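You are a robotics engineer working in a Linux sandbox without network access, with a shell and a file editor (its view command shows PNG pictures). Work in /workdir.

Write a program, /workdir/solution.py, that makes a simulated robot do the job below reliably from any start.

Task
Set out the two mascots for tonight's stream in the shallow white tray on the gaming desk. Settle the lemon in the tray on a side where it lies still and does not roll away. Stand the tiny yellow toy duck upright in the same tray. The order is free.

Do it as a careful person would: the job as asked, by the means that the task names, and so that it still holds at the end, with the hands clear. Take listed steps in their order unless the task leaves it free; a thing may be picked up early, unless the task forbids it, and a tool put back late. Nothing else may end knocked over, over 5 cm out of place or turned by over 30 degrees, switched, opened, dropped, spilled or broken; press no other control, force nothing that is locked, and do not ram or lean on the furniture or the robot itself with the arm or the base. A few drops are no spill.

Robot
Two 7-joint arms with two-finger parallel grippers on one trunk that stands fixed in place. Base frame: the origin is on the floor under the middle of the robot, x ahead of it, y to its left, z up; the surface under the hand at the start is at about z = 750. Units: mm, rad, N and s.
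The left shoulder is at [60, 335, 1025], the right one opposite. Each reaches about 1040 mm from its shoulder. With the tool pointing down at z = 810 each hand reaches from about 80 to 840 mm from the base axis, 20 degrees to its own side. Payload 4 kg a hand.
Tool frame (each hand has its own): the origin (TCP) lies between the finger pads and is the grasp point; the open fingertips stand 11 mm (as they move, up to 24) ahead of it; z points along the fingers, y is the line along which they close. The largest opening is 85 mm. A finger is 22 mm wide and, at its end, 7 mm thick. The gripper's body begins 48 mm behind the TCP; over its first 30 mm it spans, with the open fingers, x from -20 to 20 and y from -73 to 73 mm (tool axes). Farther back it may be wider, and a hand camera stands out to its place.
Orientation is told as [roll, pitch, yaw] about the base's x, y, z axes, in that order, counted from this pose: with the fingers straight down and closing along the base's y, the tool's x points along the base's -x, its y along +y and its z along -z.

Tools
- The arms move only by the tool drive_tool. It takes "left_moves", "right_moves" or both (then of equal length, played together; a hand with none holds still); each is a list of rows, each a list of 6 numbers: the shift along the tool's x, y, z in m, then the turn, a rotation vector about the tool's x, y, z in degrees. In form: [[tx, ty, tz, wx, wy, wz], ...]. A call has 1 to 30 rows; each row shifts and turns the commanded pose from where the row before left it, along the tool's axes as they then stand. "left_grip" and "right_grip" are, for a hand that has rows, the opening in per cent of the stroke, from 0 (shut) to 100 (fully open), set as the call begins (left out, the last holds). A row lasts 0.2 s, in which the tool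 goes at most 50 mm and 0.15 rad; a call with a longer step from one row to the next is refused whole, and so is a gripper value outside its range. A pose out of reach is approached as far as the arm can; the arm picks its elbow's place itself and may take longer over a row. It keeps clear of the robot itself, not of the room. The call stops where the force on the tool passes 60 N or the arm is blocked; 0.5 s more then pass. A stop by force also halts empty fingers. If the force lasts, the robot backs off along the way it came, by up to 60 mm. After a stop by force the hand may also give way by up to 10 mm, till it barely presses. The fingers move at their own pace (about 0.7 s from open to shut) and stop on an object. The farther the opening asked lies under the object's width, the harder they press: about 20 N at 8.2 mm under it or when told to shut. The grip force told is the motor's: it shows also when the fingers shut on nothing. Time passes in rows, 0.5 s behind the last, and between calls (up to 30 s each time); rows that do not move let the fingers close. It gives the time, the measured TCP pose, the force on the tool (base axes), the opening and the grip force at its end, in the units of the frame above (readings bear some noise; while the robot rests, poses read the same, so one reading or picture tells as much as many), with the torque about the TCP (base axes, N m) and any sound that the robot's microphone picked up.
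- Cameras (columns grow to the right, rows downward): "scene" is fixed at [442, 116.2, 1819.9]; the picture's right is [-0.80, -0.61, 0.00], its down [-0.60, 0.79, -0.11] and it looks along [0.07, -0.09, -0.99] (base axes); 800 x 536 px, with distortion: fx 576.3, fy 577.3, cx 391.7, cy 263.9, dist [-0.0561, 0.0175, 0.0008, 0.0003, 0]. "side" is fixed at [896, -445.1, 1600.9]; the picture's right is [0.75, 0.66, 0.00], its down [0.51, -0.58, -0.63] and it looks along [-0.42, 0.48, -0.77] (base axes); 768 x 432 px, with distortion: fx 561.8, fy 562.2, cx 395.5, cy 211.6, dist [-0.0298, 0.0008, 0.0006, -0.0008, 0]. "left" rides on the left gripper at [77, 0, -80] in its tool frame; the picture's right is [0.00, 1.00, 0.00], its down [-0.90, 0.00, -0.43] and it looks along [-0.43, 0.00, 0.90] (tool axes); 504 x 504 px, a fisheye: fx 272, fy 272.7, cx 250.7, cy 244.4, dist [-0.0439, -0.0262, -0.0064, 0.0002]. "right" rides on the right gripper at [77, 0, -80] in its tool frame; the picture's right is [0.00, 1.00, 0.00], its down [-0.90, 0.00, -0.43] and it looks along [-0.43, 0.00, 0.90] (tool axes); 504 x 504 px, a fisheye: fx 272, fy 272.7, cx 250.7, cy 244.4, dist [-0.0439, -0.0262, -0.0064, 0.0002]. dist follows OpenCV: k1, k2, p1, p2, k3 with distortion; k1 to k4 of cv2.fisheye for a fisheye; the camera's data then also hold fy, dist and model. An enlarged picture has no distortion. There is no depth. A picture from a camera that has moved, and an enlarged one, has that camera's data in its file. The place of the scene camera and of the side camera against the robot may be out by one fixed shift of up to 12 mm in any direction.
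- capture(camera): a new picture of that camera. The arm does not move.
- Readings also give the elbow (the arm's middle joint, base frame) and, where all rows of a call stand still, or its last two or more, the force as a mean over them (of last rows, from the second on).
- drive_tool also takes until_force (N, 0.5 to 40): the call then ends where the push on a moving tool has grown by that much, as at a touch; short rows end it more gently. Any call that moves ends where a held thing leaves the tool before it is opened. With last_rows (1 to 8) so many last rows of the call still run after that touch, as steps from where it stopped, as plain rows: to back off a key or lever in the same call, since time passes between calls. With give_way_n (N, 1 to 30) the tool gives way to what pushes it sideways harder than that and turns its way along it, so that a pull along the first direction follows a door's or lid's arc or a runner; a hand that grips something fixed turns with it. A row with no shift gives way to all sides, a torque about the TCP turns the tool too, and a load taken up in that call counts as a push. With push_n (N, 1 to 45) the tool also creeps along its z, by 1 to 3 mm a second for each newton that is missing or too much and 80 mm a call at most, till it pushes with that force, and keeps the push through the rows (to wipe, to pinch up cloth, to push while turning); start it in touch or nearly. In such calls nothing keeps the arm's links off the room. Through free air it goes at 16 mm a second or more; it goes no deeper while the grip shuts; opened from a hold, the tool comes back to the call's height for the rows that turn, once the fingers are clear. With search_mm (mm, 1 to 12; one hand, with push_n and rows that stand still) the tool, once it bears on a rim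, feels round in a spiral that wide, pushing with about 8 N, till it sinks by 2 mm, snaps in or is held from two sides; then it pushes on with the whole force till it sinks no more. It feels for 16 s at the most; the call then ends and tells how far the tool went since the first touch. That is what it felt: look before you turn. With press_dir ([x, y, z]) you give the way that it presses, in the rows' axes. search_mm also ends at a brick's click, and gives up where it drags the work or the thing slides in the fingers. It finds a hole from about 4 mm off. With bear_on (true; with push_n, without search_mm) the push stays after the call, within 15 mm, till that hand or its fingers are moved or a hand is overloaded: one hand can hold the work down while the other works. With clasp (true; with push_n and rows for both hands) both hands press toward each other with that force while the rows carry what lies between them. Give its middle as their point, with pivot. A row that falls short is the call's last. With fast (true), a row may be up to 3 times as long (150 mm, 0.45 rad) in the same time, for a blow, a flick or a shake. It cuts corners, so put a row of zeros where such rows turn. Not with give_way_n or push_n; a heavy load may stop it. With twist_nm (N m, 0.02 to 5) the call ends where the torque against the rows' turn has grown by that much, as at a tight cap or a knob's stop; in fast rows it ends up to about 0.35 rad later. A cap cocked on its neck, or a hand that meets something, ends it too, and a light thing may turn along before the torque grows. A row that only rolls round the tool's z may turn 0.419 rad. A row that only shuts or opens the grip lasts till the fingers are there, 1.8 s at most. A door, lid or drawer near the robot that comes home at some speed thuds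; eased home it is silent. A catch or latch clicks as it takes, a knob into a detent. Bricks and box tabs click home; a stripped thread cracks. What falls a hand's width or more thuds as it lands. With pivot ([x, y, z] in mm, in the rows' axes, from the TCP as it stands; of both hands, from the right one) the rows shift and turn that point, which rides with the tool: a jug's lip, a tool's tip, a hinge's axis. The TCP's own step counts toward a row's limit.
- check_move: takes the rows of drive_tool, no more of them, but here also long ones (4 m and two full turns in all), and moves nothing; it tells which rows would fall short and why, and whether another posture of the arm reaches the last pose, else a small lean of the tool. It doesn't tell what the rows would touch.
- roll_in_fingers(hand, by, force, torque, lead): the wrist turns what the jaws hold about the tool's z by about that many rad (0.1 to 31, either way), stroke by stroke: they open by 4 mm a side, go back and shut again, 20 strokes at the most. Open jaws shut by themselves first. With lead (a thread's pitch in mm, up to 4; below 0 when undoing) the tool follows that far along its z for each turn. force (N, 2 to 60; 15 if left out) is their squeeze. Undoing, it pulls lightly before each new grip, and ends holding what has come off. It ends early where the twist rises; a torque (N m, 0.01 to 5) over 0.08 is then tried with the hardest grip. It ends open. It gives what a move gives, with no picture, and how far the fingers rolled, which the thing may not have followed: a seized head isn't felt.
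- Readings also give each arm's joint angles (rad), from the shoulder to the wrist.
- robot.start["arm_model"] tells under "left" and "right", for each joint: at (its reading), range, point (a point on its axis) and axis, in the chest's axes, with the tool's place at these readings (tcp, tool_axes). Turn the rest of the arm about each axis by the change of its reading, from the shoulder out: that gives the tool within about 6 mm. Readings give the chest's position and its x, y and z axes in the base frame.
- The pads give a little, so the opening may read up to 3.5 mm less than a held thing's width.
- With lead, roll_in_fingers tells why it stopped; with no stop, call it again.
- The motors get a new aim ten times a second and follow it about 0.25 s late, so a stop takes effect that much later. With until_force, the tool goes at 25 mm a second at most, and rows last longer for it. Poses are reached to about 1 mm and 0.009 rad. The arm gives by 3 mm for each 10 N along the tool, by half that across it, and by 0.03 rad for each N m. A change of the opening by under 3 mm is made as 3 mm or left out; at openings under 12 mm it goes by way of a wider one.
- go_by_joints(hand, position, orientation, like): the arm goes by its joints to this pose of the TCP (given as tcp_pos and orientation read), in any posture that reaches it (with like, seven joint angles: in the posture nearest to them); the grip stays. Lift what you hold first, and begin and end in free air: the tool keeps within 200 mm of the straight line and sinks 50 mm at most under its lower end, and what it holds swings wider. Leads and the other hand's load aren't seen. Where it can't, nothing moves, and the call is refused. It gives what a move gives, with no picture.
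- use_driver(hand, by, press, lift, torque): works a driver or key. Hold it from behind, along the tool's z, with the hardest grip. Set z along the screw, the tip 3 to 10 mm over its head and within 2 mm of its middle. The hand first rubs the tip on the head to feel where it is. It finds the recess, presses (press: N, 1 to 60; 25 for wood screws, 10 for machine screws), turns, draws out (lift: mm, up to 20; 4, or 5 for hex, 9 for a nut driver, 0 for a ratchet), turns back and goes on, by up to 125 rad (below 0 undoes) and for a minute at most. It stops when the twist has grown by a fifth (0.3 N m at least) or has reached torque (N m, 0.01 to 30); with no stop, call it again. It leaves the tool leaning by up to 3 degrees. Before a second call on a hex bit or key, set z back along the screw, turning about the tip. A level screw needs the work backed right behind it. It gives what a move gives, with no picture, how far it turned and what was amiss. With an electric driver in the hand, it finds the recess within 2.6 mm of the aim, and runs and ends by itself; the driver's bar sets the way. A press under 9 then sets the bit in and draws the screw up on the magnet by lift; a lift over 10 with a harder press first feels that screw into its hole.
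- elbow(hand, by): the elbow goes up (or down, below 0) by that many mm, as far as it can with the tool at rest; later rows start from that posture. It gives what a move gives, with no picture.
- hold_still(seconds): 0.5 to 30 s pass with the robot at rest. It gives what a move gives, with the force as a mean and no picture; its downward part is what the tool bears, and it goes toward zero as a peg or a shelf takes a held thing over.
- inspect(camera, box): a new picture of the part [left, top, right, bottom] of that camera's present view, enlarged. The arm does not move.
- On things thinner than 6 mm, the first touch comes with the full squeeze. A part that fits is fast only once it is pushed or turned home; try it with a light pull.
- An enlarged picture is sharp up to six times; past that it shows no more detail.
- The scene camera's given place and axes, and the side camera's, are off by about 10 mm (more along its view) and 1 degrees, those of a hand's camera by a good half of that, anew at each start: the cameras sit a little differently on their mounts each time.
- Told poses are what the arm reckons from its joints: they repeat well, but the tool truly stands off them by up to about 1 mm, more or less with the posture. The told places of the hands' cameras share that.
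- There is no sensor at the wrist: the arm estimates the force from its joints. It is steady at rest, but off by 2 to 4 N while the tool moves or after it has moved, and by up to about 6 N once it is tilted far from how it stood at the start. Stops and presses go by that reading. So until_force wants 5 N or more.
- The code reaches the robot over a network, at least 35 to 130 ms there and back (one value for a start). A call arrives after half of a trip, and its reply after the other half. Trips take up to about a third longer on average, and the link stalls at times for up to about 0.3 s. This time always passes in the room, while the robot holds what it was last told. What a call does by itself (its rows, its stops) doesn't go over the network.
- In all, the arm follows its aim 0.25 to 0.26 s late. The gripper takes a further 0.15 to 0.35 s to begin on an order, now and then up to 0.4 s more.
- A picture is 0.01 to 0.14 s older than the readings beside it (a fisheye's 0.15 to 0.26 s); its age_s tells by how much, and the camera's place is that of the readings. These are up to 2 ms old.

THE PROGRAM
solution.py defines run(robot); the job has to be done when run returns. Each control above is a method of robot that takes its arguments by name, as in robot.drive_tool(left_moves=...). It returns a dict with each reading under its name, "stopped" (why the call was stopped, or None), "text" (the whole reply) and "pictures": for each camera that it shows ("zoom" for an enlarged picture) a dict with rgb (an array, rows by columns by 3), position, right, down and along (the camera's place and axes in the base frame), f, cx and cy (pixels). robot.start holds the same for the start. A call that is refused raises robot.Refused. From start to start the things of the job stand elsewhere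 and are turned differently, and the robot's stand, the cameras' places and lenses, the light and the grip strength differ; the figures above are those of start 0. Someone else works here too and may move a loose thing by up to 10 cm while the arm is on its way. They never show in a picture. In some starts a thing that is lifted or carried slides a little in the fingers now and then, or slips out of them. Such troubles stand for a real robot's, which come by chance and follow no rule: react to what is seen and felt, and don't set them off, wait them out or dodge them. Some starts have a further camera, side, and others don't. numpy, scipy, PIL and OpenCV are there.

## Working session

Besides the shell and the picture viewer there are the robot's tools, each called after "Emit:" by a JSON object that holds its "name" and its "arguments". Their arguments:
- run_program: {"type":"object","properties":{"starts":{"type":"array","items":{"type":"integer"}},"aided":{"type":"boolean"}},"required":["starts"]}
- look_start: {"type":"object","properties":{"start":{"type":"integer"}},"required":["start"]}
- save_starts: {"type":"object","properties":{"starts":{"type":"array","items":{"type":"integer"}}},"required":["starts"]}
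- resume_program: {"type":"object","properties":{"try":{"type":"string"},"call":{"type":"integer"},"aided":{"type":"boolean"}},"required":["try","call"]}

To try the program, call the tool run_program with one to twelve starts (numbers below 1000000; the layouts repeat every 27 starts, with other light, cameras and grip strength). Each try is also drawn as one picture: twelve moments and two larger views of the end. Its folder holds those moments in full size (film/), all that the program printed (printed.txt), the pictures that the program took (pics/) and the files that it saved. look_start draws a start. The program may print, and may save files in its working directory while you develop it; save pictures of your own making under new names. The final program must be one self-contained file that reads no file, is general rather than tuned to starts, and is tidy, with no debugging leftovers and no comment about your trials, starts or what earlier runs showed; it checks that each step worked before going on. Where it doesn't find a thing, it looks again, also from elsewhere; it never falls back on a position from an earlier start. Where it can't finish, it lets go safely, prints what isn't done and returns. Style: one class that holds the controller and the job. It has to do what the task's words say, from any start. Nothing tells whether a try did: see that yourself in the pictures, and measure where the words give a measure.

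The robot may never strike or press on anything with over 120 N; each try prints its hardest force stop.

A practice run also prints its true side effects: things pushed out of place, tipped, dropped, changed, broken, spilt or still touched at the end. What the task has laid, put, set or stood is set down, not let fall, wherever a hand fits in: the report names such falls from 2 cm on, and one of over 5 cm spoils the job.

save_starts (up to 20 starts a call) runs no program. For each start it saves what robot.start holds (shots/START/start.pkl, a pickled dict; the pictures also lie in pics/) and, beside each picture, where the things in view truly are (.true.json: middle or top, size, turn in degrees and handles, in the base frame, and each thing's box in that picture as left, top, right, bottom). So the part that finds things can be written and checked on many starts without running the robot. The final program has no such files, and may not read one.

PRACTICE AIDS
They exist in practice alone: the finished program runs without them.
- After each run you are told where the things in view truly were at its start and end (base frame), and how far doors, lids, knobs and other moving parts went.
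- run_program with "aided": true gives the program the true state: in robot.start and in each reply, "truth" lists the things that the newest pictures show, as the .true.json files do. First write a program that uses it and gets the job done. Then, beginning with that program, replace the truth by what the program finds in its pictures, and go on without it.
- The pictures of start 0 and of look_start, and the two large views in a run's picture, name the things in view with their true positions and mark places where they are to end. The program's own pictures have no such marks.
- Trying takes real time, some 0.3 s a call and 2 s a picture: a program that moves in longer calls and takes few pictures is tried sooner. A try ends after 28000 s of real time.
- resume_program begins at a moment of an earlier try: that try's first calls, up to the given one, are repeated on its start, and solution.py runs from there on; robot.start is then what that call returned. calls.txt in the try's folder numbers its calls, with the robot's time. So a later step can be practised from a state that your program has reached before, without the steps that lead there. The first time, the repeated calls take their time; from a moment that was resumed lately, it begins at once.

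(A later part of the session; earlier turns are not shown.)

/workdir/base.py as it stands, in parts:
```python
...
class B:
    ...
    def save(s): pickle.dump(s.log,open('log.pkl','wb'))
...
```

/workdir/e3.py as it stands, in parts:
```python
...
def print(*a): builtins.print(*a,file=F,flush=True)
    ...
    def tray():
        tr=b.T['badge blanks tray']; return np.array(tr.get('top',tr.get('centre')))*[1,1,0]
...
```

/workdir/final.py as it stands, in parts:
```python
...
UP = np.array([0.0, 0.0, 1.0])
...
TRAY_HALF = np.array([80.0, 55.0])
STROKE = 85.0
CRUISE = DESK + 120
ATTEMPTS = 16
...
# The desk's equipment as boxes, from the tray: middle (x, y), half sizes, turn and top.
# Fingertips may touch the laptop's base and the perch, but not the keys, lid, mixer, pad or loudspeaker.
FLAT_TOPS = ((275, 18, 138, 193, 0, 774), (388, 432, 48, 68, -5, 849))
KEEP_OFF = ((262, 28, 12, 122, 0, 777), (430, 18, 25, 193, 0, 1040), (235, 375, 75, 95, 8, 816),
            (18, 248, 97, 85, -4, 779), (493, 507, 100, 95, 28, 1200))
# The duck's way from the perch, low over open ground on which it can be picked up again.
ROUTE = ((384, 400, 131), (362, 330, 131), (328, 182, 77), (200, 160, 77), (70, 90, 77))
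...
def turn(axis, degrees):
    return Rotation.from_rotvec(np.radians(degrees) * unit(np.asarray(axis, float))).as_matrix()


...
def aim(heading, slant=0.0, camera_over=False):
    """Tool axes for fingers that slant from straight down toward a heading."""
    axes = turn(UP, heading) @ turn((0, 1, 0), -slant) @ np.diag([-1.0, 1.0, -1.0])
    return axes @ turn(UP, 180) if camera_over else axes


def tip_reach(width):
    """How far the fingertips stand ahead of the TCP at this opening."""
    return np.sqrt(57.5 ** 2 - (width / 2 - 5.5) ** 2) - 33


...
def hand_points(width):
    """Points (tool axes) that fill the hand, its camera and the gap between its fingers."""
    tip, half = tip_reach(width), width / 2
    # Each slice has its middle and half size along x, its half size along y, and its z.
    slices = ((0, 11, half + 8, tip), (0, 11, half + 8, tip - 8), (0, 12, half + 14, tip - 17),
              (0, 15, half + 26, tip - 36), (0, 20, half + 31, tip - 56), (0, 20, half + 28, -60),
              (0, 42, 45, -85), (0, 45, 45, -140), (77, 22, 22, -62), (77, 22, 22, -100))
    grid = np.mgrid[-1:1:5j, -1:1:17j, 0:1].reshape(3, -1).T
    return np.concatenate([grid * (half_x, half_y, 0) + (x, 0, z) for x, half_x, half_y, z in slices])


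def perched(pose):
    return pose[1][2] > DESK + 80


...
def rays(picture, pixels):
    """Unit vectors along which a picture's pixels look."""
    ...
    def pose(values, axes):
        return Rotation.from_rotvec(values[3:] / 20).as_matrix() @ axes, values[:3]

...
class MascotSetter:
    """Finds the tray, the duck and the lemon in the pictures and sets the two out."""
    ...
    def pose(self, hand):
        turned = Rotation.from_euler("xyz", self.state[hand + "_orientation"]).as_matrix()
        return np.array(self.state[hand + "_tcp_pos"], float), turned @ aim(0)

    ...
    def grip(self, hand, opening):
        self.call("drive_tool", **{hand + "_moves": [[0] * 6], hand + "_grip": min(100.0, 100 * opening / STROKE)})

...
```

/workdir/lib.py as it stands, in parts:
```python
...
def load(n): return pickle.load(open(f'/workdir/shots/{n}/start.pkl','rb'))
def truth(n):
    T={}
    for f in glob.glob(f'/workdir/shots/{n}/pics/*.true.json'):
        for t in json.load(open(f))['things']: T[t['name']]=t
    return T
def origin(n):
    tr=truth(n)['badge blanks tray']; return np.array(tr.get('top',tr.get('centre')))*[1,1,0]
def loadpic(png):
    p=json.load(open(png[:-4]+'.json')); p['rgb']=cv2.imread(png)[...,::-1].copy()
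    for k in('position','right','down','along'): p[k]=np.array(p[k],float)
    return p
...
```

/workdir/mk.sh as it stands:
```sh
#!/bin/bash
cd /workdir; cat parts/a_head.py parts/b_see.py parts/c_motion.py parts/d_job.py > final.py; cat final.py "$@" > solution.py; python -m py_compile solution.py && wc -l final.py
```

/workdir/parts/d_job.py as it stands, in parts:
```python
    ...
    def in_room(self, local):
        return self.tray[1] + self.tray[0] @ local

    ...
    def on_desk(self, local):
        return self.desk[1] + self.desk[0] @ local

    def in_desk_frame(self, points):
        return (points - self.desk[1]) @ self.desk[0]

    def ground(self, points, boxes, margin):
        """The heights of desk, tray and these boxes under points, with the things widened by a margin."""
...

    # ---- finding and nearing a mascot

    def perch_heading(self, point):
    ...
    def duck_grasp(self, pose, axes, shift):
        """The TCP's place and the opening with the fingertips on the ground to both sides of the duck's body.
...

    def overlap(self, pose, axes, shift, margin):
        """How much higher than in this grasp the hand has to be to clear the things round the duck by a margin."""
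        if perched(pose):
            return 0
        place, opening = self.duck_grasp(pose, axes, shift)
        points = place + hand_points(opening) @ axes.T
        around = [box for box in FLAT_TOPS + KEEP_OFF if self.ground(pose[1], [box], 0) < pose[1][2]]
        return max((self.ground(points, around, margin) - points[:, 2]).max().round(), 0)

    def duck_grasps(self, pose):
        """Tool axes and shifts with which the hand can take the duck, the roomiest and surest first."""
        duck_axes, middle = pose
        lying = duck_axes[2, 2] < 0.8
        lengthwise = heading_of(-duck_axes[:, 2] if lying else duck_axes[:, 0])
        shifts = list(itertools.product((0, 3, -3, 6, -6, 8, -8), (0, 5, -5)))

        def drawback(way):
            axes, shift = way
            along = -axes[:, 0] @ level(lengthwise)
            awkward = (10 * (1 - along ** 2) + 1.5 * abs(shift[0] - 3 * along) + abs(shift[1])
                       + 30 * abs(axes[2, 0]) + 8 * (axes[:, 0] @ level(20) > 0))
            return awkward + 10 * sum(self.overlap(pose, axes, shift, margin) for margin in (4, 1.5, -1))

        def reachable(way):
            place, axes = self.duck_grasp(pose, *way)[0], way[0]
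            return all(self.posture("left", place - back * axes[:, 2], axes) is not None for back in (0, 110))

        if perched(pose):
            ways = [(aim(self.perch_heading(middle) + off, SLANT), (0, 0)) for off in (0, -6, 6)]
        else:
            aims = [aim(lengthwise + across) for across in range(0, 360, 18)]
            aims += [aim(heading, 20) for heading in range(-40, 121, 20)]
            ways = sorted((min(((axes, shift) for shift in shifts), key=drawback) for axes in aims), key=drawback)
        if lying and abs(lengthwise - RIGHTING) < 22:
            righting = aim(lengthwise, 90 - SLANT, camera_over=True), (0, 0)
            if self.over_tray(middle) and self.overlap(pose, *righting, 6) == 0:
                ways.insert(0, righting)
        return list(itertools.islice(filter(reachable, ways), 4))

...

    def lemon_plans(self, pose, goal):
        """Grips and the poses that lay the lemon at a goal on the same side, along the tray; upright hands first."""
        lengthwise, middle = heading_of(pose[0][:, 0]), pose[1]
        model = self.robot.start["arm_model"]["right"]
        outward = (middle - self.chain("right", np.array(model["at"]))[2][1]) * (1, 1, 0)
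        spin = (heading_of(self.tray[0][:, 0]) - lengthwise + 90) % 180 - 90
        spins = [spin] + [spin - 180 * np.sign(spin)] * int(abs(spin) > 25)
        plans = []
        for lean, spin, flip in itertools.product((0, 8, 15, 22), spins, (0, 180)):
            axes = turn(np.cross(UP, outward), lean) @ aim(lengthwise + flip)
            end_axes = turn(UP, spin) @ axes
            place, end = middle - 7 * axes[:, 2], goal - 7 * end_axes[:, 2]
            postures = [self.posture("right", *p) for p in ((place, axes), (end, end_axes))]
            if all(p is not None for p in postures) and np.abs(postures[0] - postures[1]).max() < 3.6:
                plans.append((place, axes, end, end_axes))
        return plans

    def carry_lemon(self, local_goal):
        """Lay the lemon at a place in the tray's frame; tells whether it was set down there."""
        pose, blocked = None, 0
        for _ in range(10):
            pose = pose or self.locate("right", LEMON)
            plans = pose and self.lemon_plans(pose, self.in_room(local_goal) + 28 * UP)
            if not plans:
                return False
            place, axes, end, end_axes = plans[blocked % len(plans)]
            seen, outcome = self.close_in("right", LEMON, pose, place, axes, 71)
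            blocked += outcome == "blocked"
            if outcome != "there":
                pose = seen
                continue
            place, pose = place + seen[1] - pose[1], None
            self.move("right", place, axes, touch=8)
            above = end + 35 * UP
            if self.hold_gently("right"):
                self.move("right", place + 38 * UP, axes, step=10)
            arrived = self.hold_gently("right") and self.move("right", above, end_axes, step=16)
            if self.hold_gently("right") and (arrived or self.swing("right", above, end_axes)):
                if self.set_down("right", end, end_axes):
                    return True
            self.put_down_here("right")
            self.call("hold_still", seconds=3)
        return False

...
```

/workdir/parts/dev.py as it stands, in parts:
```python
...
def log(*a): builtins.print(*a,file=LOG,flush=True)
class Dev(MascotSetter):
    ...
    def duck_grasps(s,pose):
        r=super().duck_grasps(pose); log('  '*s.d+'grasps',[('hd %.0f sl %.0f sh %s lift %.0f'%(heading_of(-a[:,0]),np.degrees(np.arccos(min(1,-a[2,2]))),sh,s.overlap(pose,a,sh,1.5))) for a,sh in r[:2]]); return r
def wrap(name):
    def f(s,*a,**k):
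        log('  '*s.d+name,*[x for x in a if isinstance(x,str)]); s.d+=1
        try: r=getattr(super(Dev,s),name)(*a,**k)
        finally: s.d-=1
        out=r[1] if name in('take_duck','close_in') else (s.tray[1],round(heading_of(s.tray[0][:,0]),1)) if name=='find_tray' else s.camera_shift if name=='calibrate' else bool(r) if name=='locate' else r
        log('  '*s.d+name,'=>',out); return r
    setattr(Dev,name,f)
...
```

View /workdir/v/a.png

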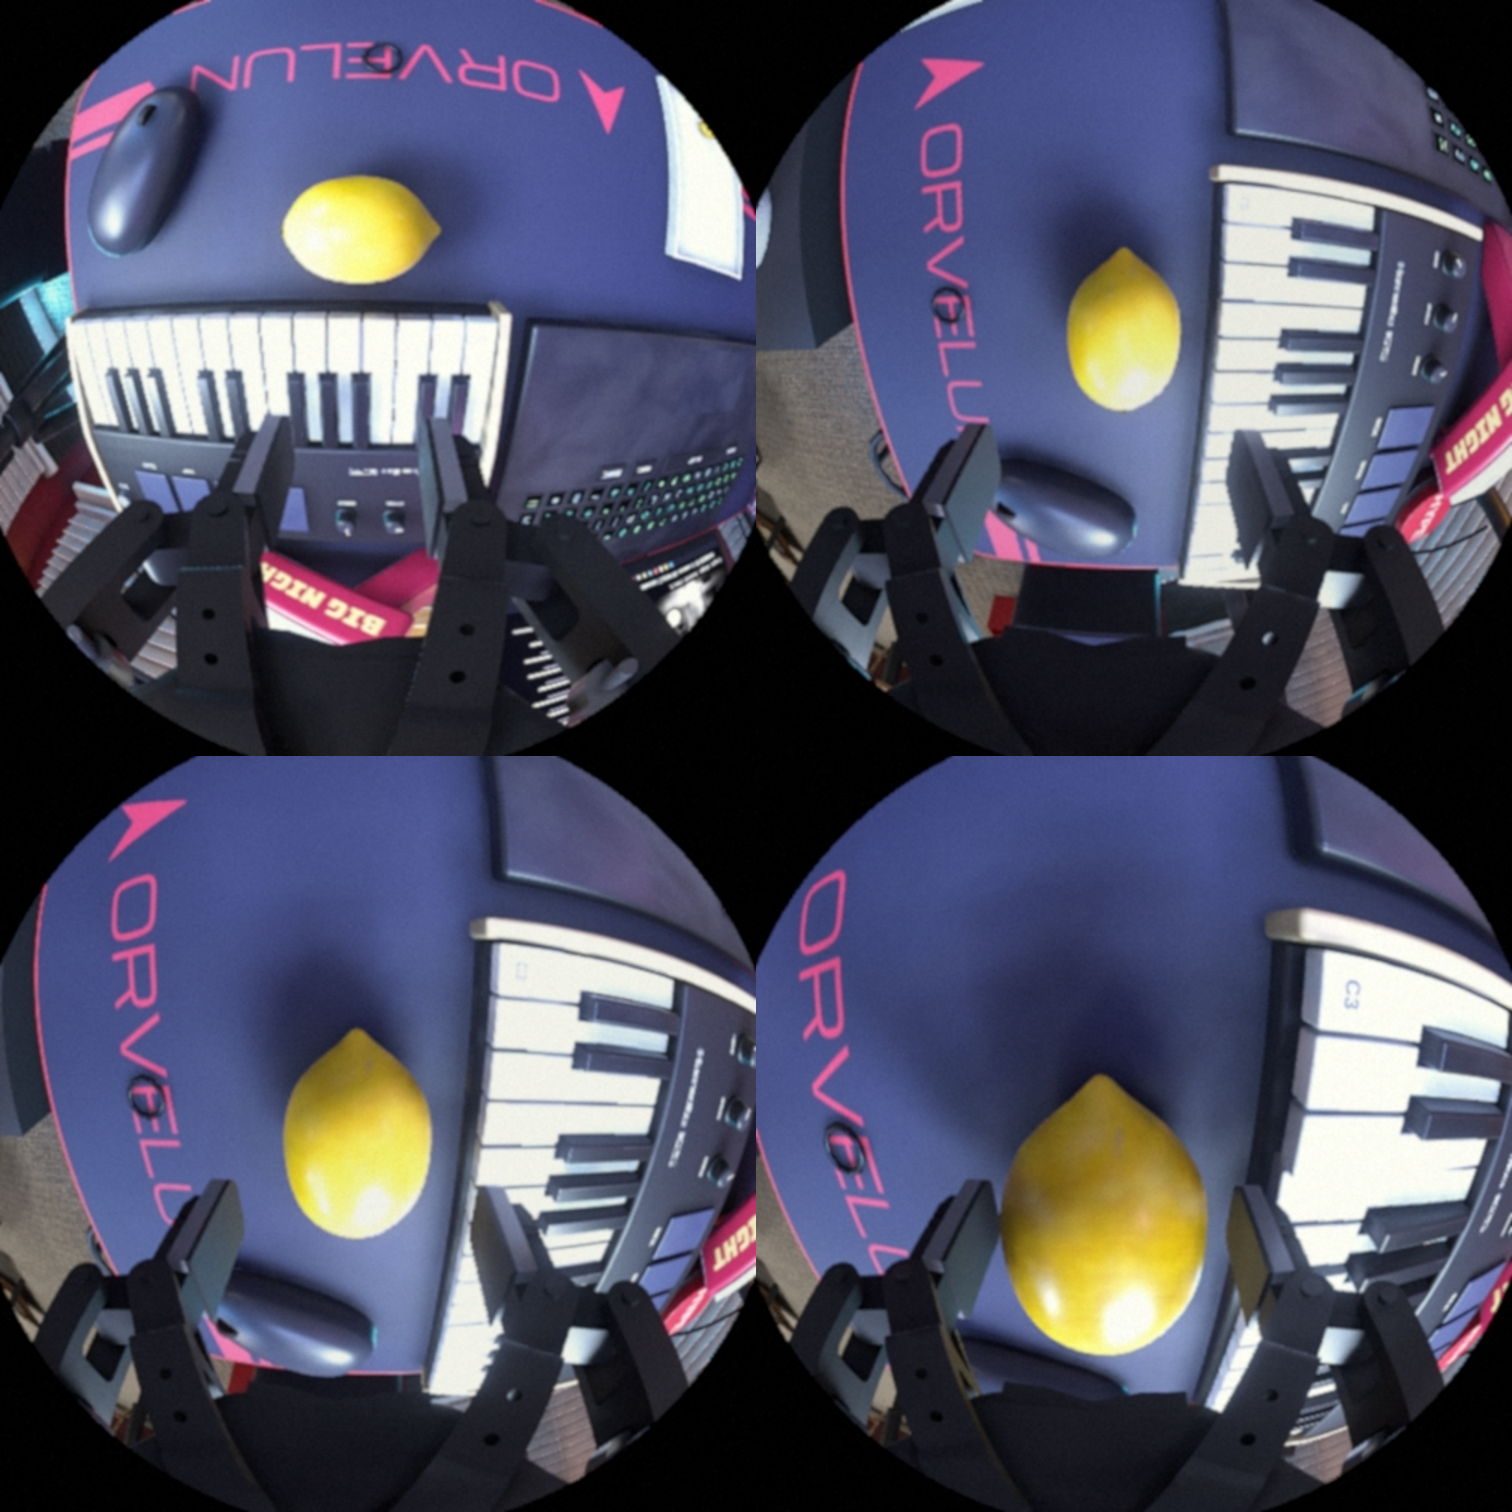

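```bash
cd /workdir; cat lib.py | head -40; grep -E 'calibrate =>|find_tray =>' runs/017_start22/log.txt; cat runs/017_start22/pics/113_right.json; python - <<'E'
from PIL import Image
d='runs/017_start22/pics/'
W=Image.new('RGB',(1600,1000))
W.paste(Image.open(d+'109_right.png').crop((290,90,450,290)).resize((800,1000),Image.BICUBIC),(0,0))
W.paste(Image.open(d+'113_right.png').crop((320,90,480,290)).resize((800,1000),Image.BICUBIC),(800,0))
W.save('v/a.png')
E
```

```text
import pickle, json, glob, numpy as np, cv2
def load(n): return pickle.load(open(f'/workdir/shots/{n}/start.pkl','rb'))
def truth(n):
    T={}
    for f in glob.glob(f'/workdir/shots/{n}/pics/*.true.json'):
        for t in json.load(open(f))['things']: T[t['name']]=t
    return T
def origin(n):
    tr=truth(n)['badge blanks tray']; return np.array(tr.get('top',tr.get('centre')))*[1,1,0]
def loadpic(png):
    p=json.load(open(png[:-4]+'.json')); p['rgb']=cv2.imread(png)[...,::-1].copy()
    for k in('position','right','down','along'): p[k]=np.array(p[k],float)
    return p
def project(p,X):
    X=np.asarray(X,float); R=np.array([p['right'],p['down'],p['along']]); c=(X-p['position'])@R.T
    fx=p['f']; fy=p.get('fy',fx); d=p.get('dist')
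    if p.get('model')=='fisheye':
        r=np.hypot(c[...,0],c[...,1])+1e-9; t=np.arctan2(r,c[...,2]); t2=t*t
        td=t*(1+t2*(d[0]+t2*(d[1]+t2*(d[2]+t2*d[3])))); x=c[...,0]/r*td; y=c[...,1]/r*td
    else:
        x=c[...,0]/c[...,2]; y=c[...,1]/c[...,2]
        if d is not None:
            r2=x*x+y*y; k=1+r2*(d[0]+r2*(d[1]+r2*d[4]))
            x,y=x*k+2*d[2]*x*y+d[3]*(r2+2*x*x), y*k+d[2]*(r2+2*y*y)+2*d[3]*x*y
    return np.stack([x*fx+p['cx'],y*fy+p['cy']],-1)
def ray(p,uv):
    uv=np.asarray(uv,float); fx=p['f']; fy=p.get('fy',fx); d=p.get('dist')
    x=(uv[...,0]-p['cx'])/fx; y=(uv[...,1]-p['cy'])/fy
    if p.get('model')=='fisheye':
        td=np.hypot(x,y)+1e-9; t=td.copy()
        for _ in range(20):
            t2=t*t; t=np.minimum(td/(1+t2*(d[0]+t2*(d[1]+t2*(d[2]+t2*d[3])))),1.4)
        c=np.stack([x/td*np.sin(t),y/td*np.sin(t),np.cos(t)],-1)
    else:
        if d is not None:
            x0,y0=x,y
            for _ in range(10):
                r2=x*x+y*y; k=1+r2*(d[0]+r2*(d[1]+r2*d[4]))
                x,y=(x0-2*d[2]*x*y-d[3]*(r2+2*x*x))/k,(y0-d[2]*(r2+2*y*y)-2*d[3]*x*y)/k
        c=np.stack([x,y,np.ones_like(x)],-1); c/=np.linalg.norm(c,axis=-1,keepdims=True)
find_tray => (array([ 333.3, -161.5,  753. ]), np.float64(0.1))
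  find_tray => (array([ 339.8, -161. ,  753. ]), np.float64(0.3))
calibrate => {'left': array([-5.2,  0.8,  9.4])}
find_tray => (array([ 338.3, -161.4,  753. ]), np.float64(0.3))
  find_tray => (array([ 339.1, -158.9,  753. ]), np.float64(-0.9))
calibrate => {'left': array([-5.2,  0.8,  9.4]), 'right': array([-2. ,  6. ,  0.5])}
find_tray => (array([ 338.8, -158.9,  753. ]), np.float64(-0.9))
{"position": [427.5, -360.5, 865.8], "right": [0.9999, -0.0096, 0.0055], "down": [-0.011, -0.9023, 0.4309], "along": [0.0008, -0.4309, -0.9024], "f": 272.0, "cx": 250.7, "cy": 244.4, "fy": 272.7, "dist": [-0.0439, -0.0262, -0.0064, 0.0002], "model": "fisheye", "age_s": 0.218}
```

View /workdir/v/a.png

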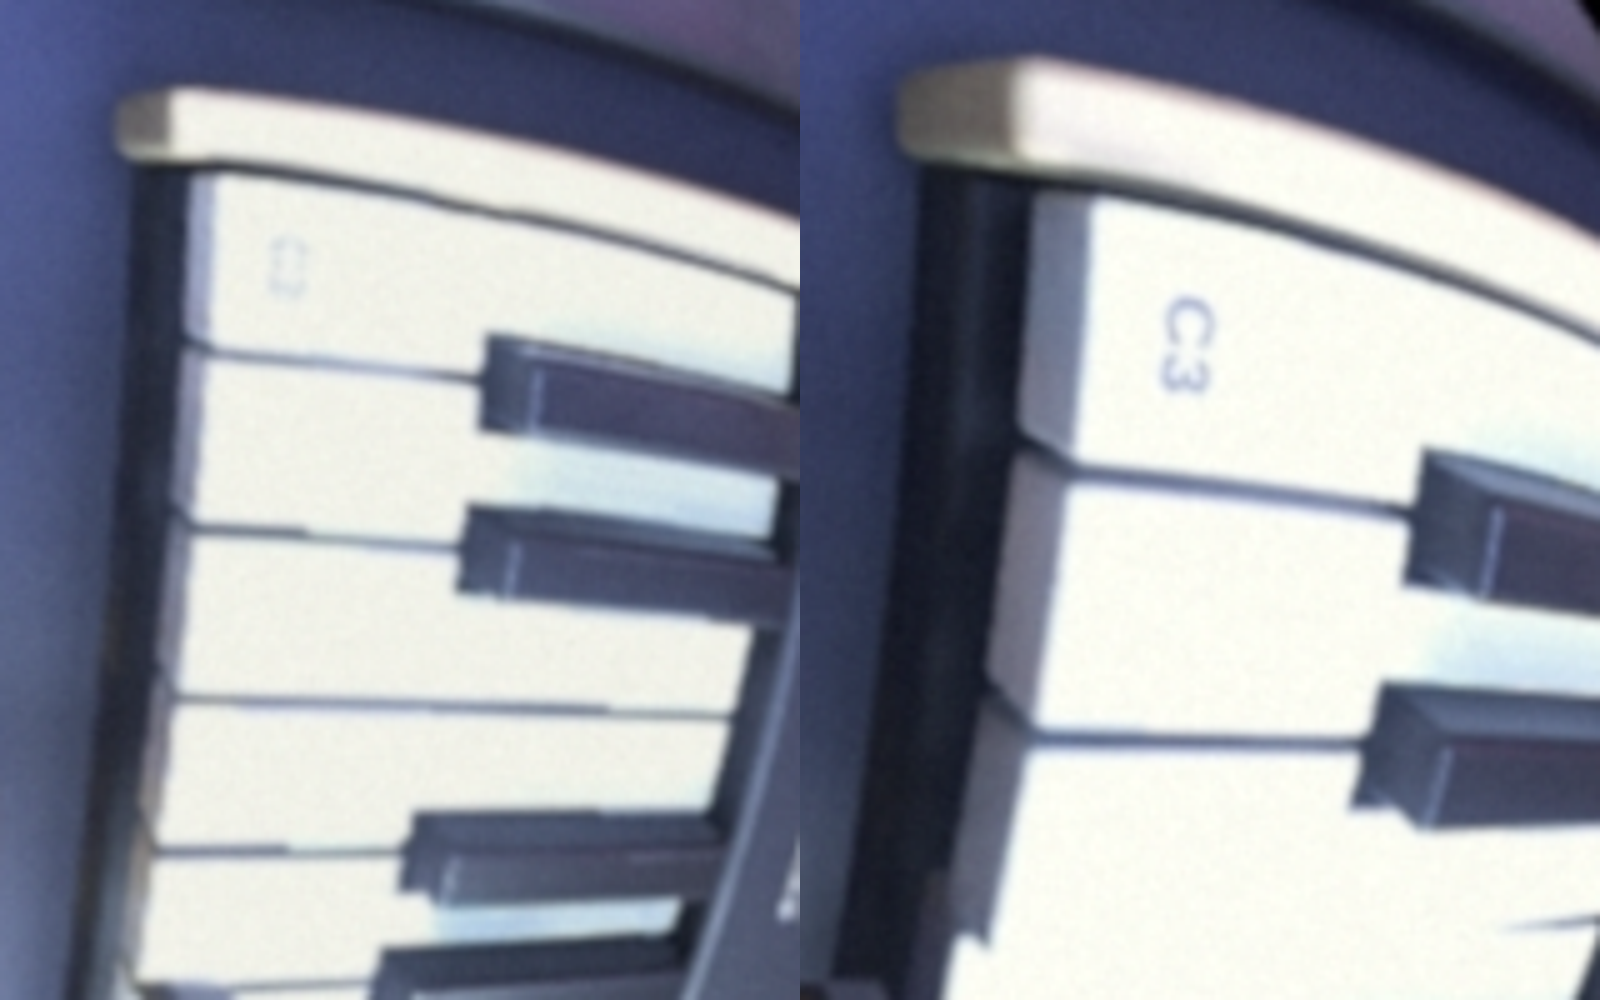

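```bash
cd /workdir; cat > t17.py <<'E'
import final as F, numpy as np
from lib import loadpic
np.set_printoptions(precision=1,suppress=True)
d='runs/017_start22/pics/'
P=[loadpic(d+'109_right.png'),loadpic(d+'113_right.png')]
A=F.aim(-91)
for p in P: p['position']=p['position']+A@[-2,6,0.5]
pts={'C3 top corner':((221,176),(1097,198)),'C/D':((209,348),(1078,468)),'D/E':((198,532),(1033,742)),'cheek top front far':((170,92),(1018,58)),'cheek top near':((172,158),(1018,162)),'cheek bottom':((120,110),(900,88))}
for n,(a,b) in pts.items():
    px=[np.array([290+(a[0]+.5)/5-.5,90+(a[1]+.5)/5-.5]),np.array([320+(b[0]-800+.5)/5-.5,90+(b[1]+.5)/5-.5])]
    M=np.zeros((3,3)); v=np.zeros(3)
    for p,u in zip(P,px):
        r=F.rays(p,u); Q=np.eye(3)-np.outer(r,r); M+=Q; v+=Q@p['position']
    X=np.linalg.solve(M,v); print(n,X-[340,-160,0])
E
python t17.py; python - <<'E'
from lib import *
for s in range(40):
    T=truth(s)
    try: o=origin(s)
    except: continue
    for n in T:
        if 'mouse' in n or n=='midi keyboard' : print(s,n,np.array(T[n]['centre'])-o,T[n].get('size'),T[n].get('yaw'),T[n].get('foot_top_z'))
E
grep -o 'wireless mouse[^;]*' runs/*/printed.txt | head -3; python - <<'E'
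import json,glob
for f in glob.glob('/workdir/runs/017_start11/**/*.true.json',recursive=True)[:1]: print(f)
import pickle
E
```

```text
C3 top corner [ 137.  -201.1  779.9]
C/D [ 135.3 -219.6  783.3]
D/E [ 135.7 -240.3  781.6]
cheek top front far [ 132.  -191.9  777.4]
cheek top near [ 132.9 -199.4  775.2]
cheek bottom [ 134.2 -192.7  744.7]
```

```bash
cd /workdir; python - <<'E'
from PIL import Image, ImageEnhance
import numpy as np
d='runs/017_start22/pics/'
W=Image.new('RGB',(1600,900))
a=np.array(Image.open(d+'113_right.png').convert('RGB').crop((290,240,450,420)).resize((800,900),Image.BICUBIC)).astype(float)
W.paste(Image.fromarray((255*(a/255)**0.55).astype('uint8')),(0,0))
a=np.array(Image.open(d+'114_zoom.png').convert('RGB').resize((800,800),Image.BICUBIC)).astype(float)
W.paste(Image.fromarray((255*(a/255)**0.6).astype('uint8')),(800,0))
W.save('v/a.png')
E
```

```text
(no output)
```

View /workdir/v/a.png

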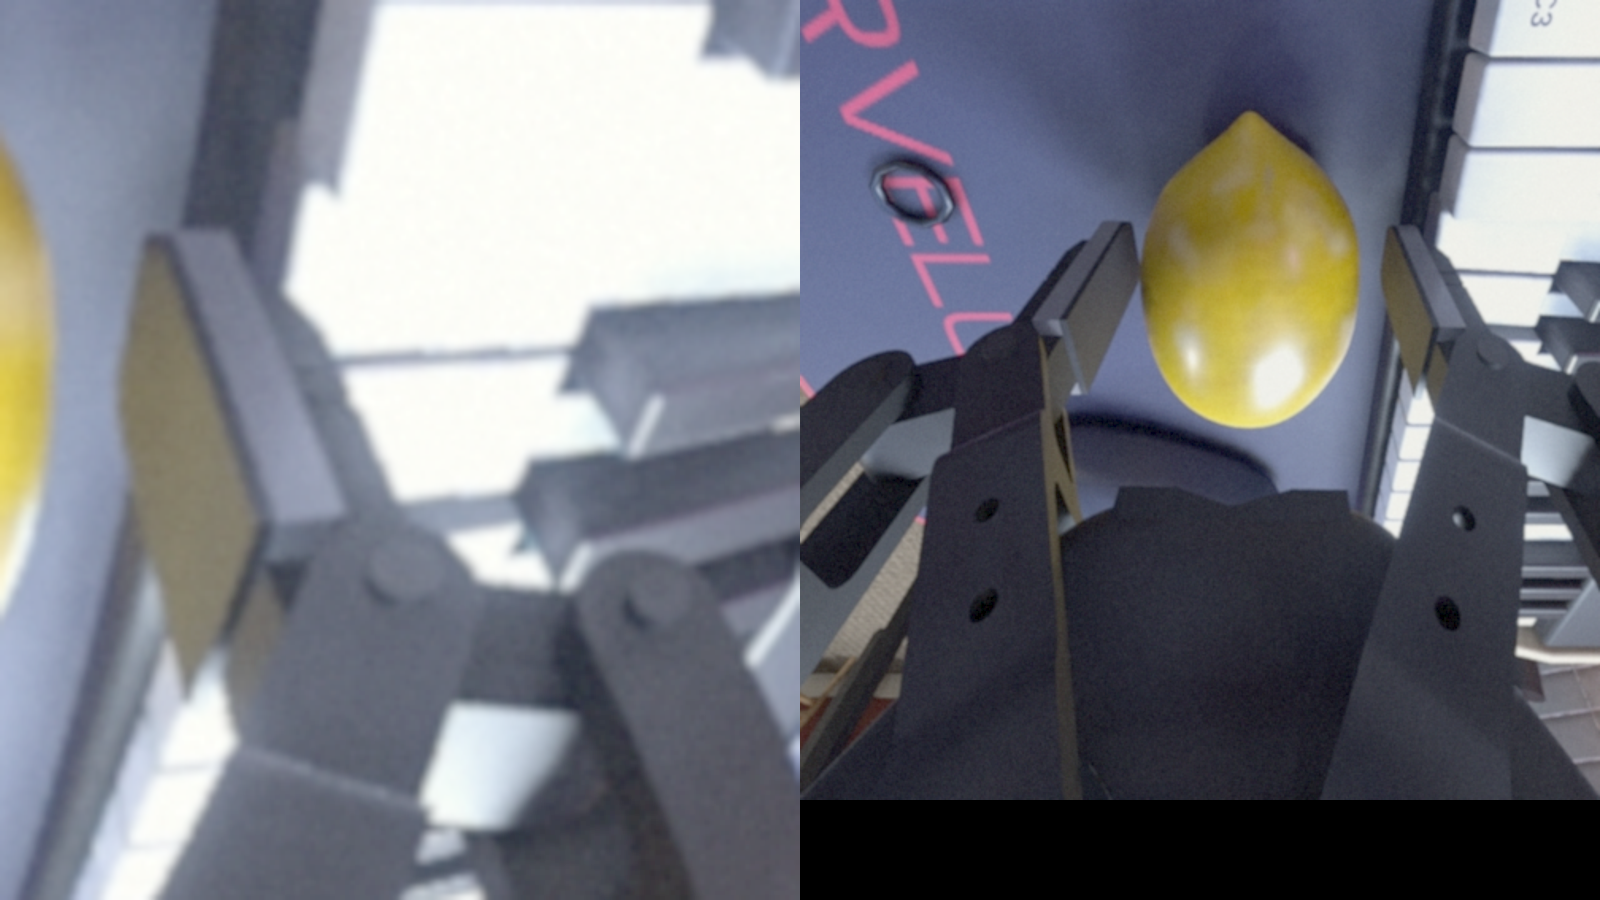

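```bash
cd /workdir; cat > t18.py <<'E'
import final as F, numpy as np
from lib import loadpic
np.set_printoptions(precision=1,suppress=True)
p=loadpic('runs/017_start22/pics/113_right.png')
tcp=np.array([425.8,-437.6,785.9])
y=np.array(p['right']); cam=np.array([p['right'],p['down'],p['along']]).T
A=cam@np.linalg.inv(np.array([[0,1,0],[-.902,0,-.431],[-.431,0,.902]]).T)
p['position']=p['position']+A@[-2,6,0.5]
print((p['position']-tcp)@A, F.tip_reach(71.2))
for n,(u,v),xs in [('tip in',(150,237),[10.1]),('tip out',(228,232),[10.1]),('pad top out',(345,518),[10.1]),('rib end',(287,293),[6,7,8]),('rib2',(333,352),[6,7,8]),('rib3',(398,505),[6,7,8]),('inner pivot',(405,565),[13,19]),('outer pivot',(660,598),[13,19]),('outer knuckle',(700,560),[13,19])]:
    r=F.rays(p,np.array([290+(u+.5)/5-.5,240+(v+.5)/5-.5]))@A; o=(p['position']-tcp)@A
    print(n,[(o+r*(x-o[0])/r[0]-[0,35.6,F.tip_reach(71.2)]) for x in xs])
E
python t18.py; python - <<'E'
import glob,json,pickle
for d in ['runs/017_start11','runs/017_start17']:
    import os
    print([f for f in os.listdir(d)])
E
```

```text
[ 75.2   7.4 -79.4] 15.992244284172159
tip in [array([10.1,  1.4, -1.5])]
tip out [array([10.1,  8.6, -1.2])]
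pad top out [array([ 10.1,   8.2, -36.4])]
rib end [array([ 6. , 13.9, -5.1]), array([ 7. , 13.3, -6.4]), array([ 8. , 12.7, -7.7])]
rib2 [array([  6. ,  15.5, -13.6]), array([  7. ,  14.9, -14.8]), array([  8. ,  14.3, -16. ])]
rib3 [array([  6. ,  15.1, -32.1]), array([  7. ,  14.5, -33. ]), array([  8. ,  13.9, -33.9])]
inner pivot [array([ 13. ,   9.4, -43.9]), array([ 19. ,   5.8, -48.9])]
outer pivot [array([ 13. ,  27.2, -51.4]), array([ 19. ,  21.8, -55.6])]
outer knuckle [array([ 13. ,  32.2, -49.1]), array([ 19. ,  26.4, -53.5])]
['log.txt', 'film', 'calls.txt', 'solution.py', 'printed.txt', 'pics', 'log.pkl', 'film.png']
['log.txt', 'film', 'calls.txt', 'solution.py', 'printed.txt', 'pics', 'log.pkl', 'film.png']
```

```bash
cd /workdir; python - <<'E'
p='parts/a_head.py'
s=open(p).read()
s=s.replace('''# Fingertips may touch the laptop's base and the perch, but not the keys, lid, mixer, pad or loudspeaker.
FLAT_TOPS = ((275, 18, 138, 193, 0, 774), (388, 432, 48, 68, -5, 849))
KEEP_OFF = ((262, 28, 12, 122, 0, 777), (430, 18, 25, 193, 0, 1040), (235, 375, 75, 95, 8, 816),
            (18, 248, 97, 85, -4, 779), (493, 507, 100, 95, 28, 1200))
''','''# Fingertips may touch the laptop's base and the duck's perch, but not the laptop's keys or lid,
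# the mixer, key pad, loudspeaker, keyboard or mouse.
FLAT_TOPS = ((275, 18, 138, 193, 0, 774), (388, 432, 48, 68, -5, 849))
KEEP_OFF = ((262, 28, 12, 122, 0, 777), (430, 18, 25, 193, 0, 1040), (235, 375, 75, 95, 8, 816),
            (18, 248, 97, 85, -4, 779), (493, 507, 100, 95, 28, 1200), (227, -350, 93, 160, 0, 785),
            (37, -425, 58, 34, -25, 797))
''')
s=s.replace('''    slices = ((0, 11, half + 8, tip), (0, 11, half + 8, tip - 8), (0, 12, half + 14, tip - 17),
''','''    slices = ((0, 11, half + 8, tip), (0, 8, half + 13, tip - 7), (0, 12, half + 14, tip - 17),
''')
open(p,'w').write(s)
p='parts/d_job.py'
s=open(p).read()
old=s[s.index("    def overlap("):s.index("    def duck_grasps(")]
s=s.replace(old,'''    def duck_overlap(self, pose, axes, shift, margin):
        place, opening = self.duck_grasp(pose, axes, shift)
        return 0 if perched(pose) else self.overlap(pose[1], place, axes, opening, margin)

''')
s=s.replace("self.overlap(pose, ","self.duck_overlap(pose, ")
s=s.replace('''    # ---- finding and nearing a mascot
''','''    def overlap(self, middle, place, axes, opening, margin):
        """How much higher the hand has to be to clear the things round a mascot's middle by a margin."""
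        points = place + hand_points(opening) @ axes.T
        around = [box for box in FLAT_TOPS + KEEP_OFF if self.ground(middle, [box], 0) < middle[2]]
        return max((self.ground(points, around, margin) - points[:, 2]).max().round(), 0)

    # ---- finding and nearing a mascot
''')
s=s.replace('''    def lemon_plans(self, pose, goal):''','''    def lemon_grasp(self, middle, axes):
        """The TCP's place at the lemon's waist, moved aside or up where a finger would meet something."""
        places = [middle + axes @ (0, aside, -7) for aside in (0, 2, -2, 4, -4, 6, -6)]
        place = min(places, key=lambda p: sum(self.overlap(middle, p, axes, LEMON_OPENING, m) for m in (5, 3, 1)))
        return place + min(self.overlap(middle, place, axes, LEMON_OPENING, 2), 15) * UP

    def lemon_plans(self, pose, goal):''')
s=s.replace('''            place, end = middle - 7 * axes[:, 2], goal - 7 * end_axes[:, 2]
''','''            place = self.lemon_grasp(middle, axes)
            end = goal + end_axes @ ((place - middle) @ axes * (1, 0, 1))
''')
s=s.replace("place, axes, 71)","place, axes, LEMON_OPENING)")
open(p,'w').write(s)
p='parts/a_head.py'
s=open(p).read()
s=s.replace("STROKE = 85.0\n","STROKE, LEMON_OPENING = 85.0, 71.0\n")
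open(p,'w').write(s)
p='parts/dev.py'
s=open(p).read()
s=s.replace("s.overlap(pose,","s.duck_overlap(pose,")
s=s.replace("def wrap(name):","""    def lemon_plans(s,pose,goal):
        r=super().lemon_plans(pose,goal); log('  '*s.d+'lplans',len(r),[(p[0]-pose[1])@p[1] for p in r[:1]],s.in_desk_frame(pose[1])); return r
def wrap(name):""")
open(p,'w').write(s)
E
./mk.sh parts/dev.py; cat > t19.py <<'E'
import final as F, numpy as np, time
from lib import *
np.set_printoptions(precision=1,suppress=True)
class R: pass
r=R(); r.start=load(22); m=F.MascotSetter(r); m.tray=m.desk=(np.eye(3),np.array([340,-160,753.]))
for xy,yaw in [((85,-279),-90),((90,-279),-90),((95,-279),-90),((100,-279),-90),((80,-279),-70),((85,-279),0),((95,-150),90),((78,-199),-76),((30,-350),0),((0,-90),0),((27,0),0)]:
    mid=m.on_desk(np.r_[xy,25]); t=time.time(); P=m.lemon_plans((F.turn(F.UP,yaw),mid),m.in_room(F.LEMON_PLACE)+28*F.UP)
    print(xy,yaw,len(P),P[0][0]-mid,P[0][2]-m.tray[1],round(time.time()-t,2))
E
python t19.py
```

```text
961 final.py
(85, -279) -90 13 [-6.  0.  7.] [27.  0. 35.] 0.38
(90, -279) -90 13 [-6.  0. 16.] [27.  0. 44.] 0.39
(95, -279) -90 13 [-6.  0. 22.] [27.  0. 50.] 0.41
(100, -279) -90 13 [ 0.  0. 22.] [27.  0. 50.] 0.4
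(80, -279) -70 13 [0. 0. 7.] [27.  0. 35.] 0.41
(85, -279) 0 8 [0. 0. 7.] [27.  0. 35.] 0.19
(95, -150) 90 12 [-6.  0.  7.] [27.  0. 35.] 0.4
(78, -199) -76 12 [0. 0. 7.] [27.  0. 35.] 0.41
(30, -350) 0 5 [ 0.  0. 22.] [27.  0. 50.] 0.21
(0, -90) 0 8 [0. 0. 7.] [27.  0. 35.] 0.19
(27, 0) 0 8 [0. 0. 7.] [27.  0. 35.] 0.21
```

```bash
cd /workdir; cat > parts/hook2.py <<'E'

class HOOK(Dev):
    """drops the lemon twice on its way; then pretends once that the duck is down"""
    drops=0; lied=False
    def move(s,hand,place,axes=None,step=30.0,touch=None):
        if hand=='right' and step==16 and s.drops<2:
            rng=np.random.default_rng(int(abs(s.robot.start['left_tcp_pos'][0]*100))+s.drops)
            u=rng.uniform(0.1,0.9) if s.drops==0 else rng.uniform(0.6,0.95); s.drops+=1
            p,a=s.pose(hand); spin=Rotation.from_matrix(a.T@axes).as_rotvec()
            super().move(hand,p+u*(place-p),a@Rotation.from_rotvec(spin*u).as_matrix(),16)
            log('RESULT lemon dropped at',s.in_desk_frame(s.pose(hand)[0]))
            s.grip(hand,71); s.grip(hand,51)
            return False
        return super().move(hand,place,axes,step,touch)
    def standing_duck(s,hand):
        r=super().standing_duck(hand)
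        if hand=='right' and not s.lied and r is not None and int(abs(s.robot.start['left_tcp_pos'][0]*10))%2==0:
            s.lied=True; log('RESULT pretend duck down'); return None
        return r
E
./mk.sh parts/dev.py parts/hook2.py; python - <<'E'
from lib import *
for s in [22,16,18,20,21,24,25,26]:
    st=load(s); print(s,int(abs(st['left_tcp_pos'][0]*10))%2,list(st['pictures']))
E
```

```text
961 final.py
22 1 ['scene', 'right', 'left', 'side']
16 1 ['scene', 'right', 'left', 'side']
18 0 ['scene', 'right', 'left', 'side']
20 0 ['scene', 'right', 'left', 'side']
21 1 ['scene', 'right', 'left', 'side']
24 0 ['scene', 'right', 'left', 'side']
25 1 ['scene', 'right', 'left', 'side']
26 1 ['scene', 'right', 'left', 'side']
```

```bash
cd /workdir; python - <<'E'
from lib import *
print([s for s in range(40) if 'side' not in load(s)['pictures']])
E
```

```text
[]
```

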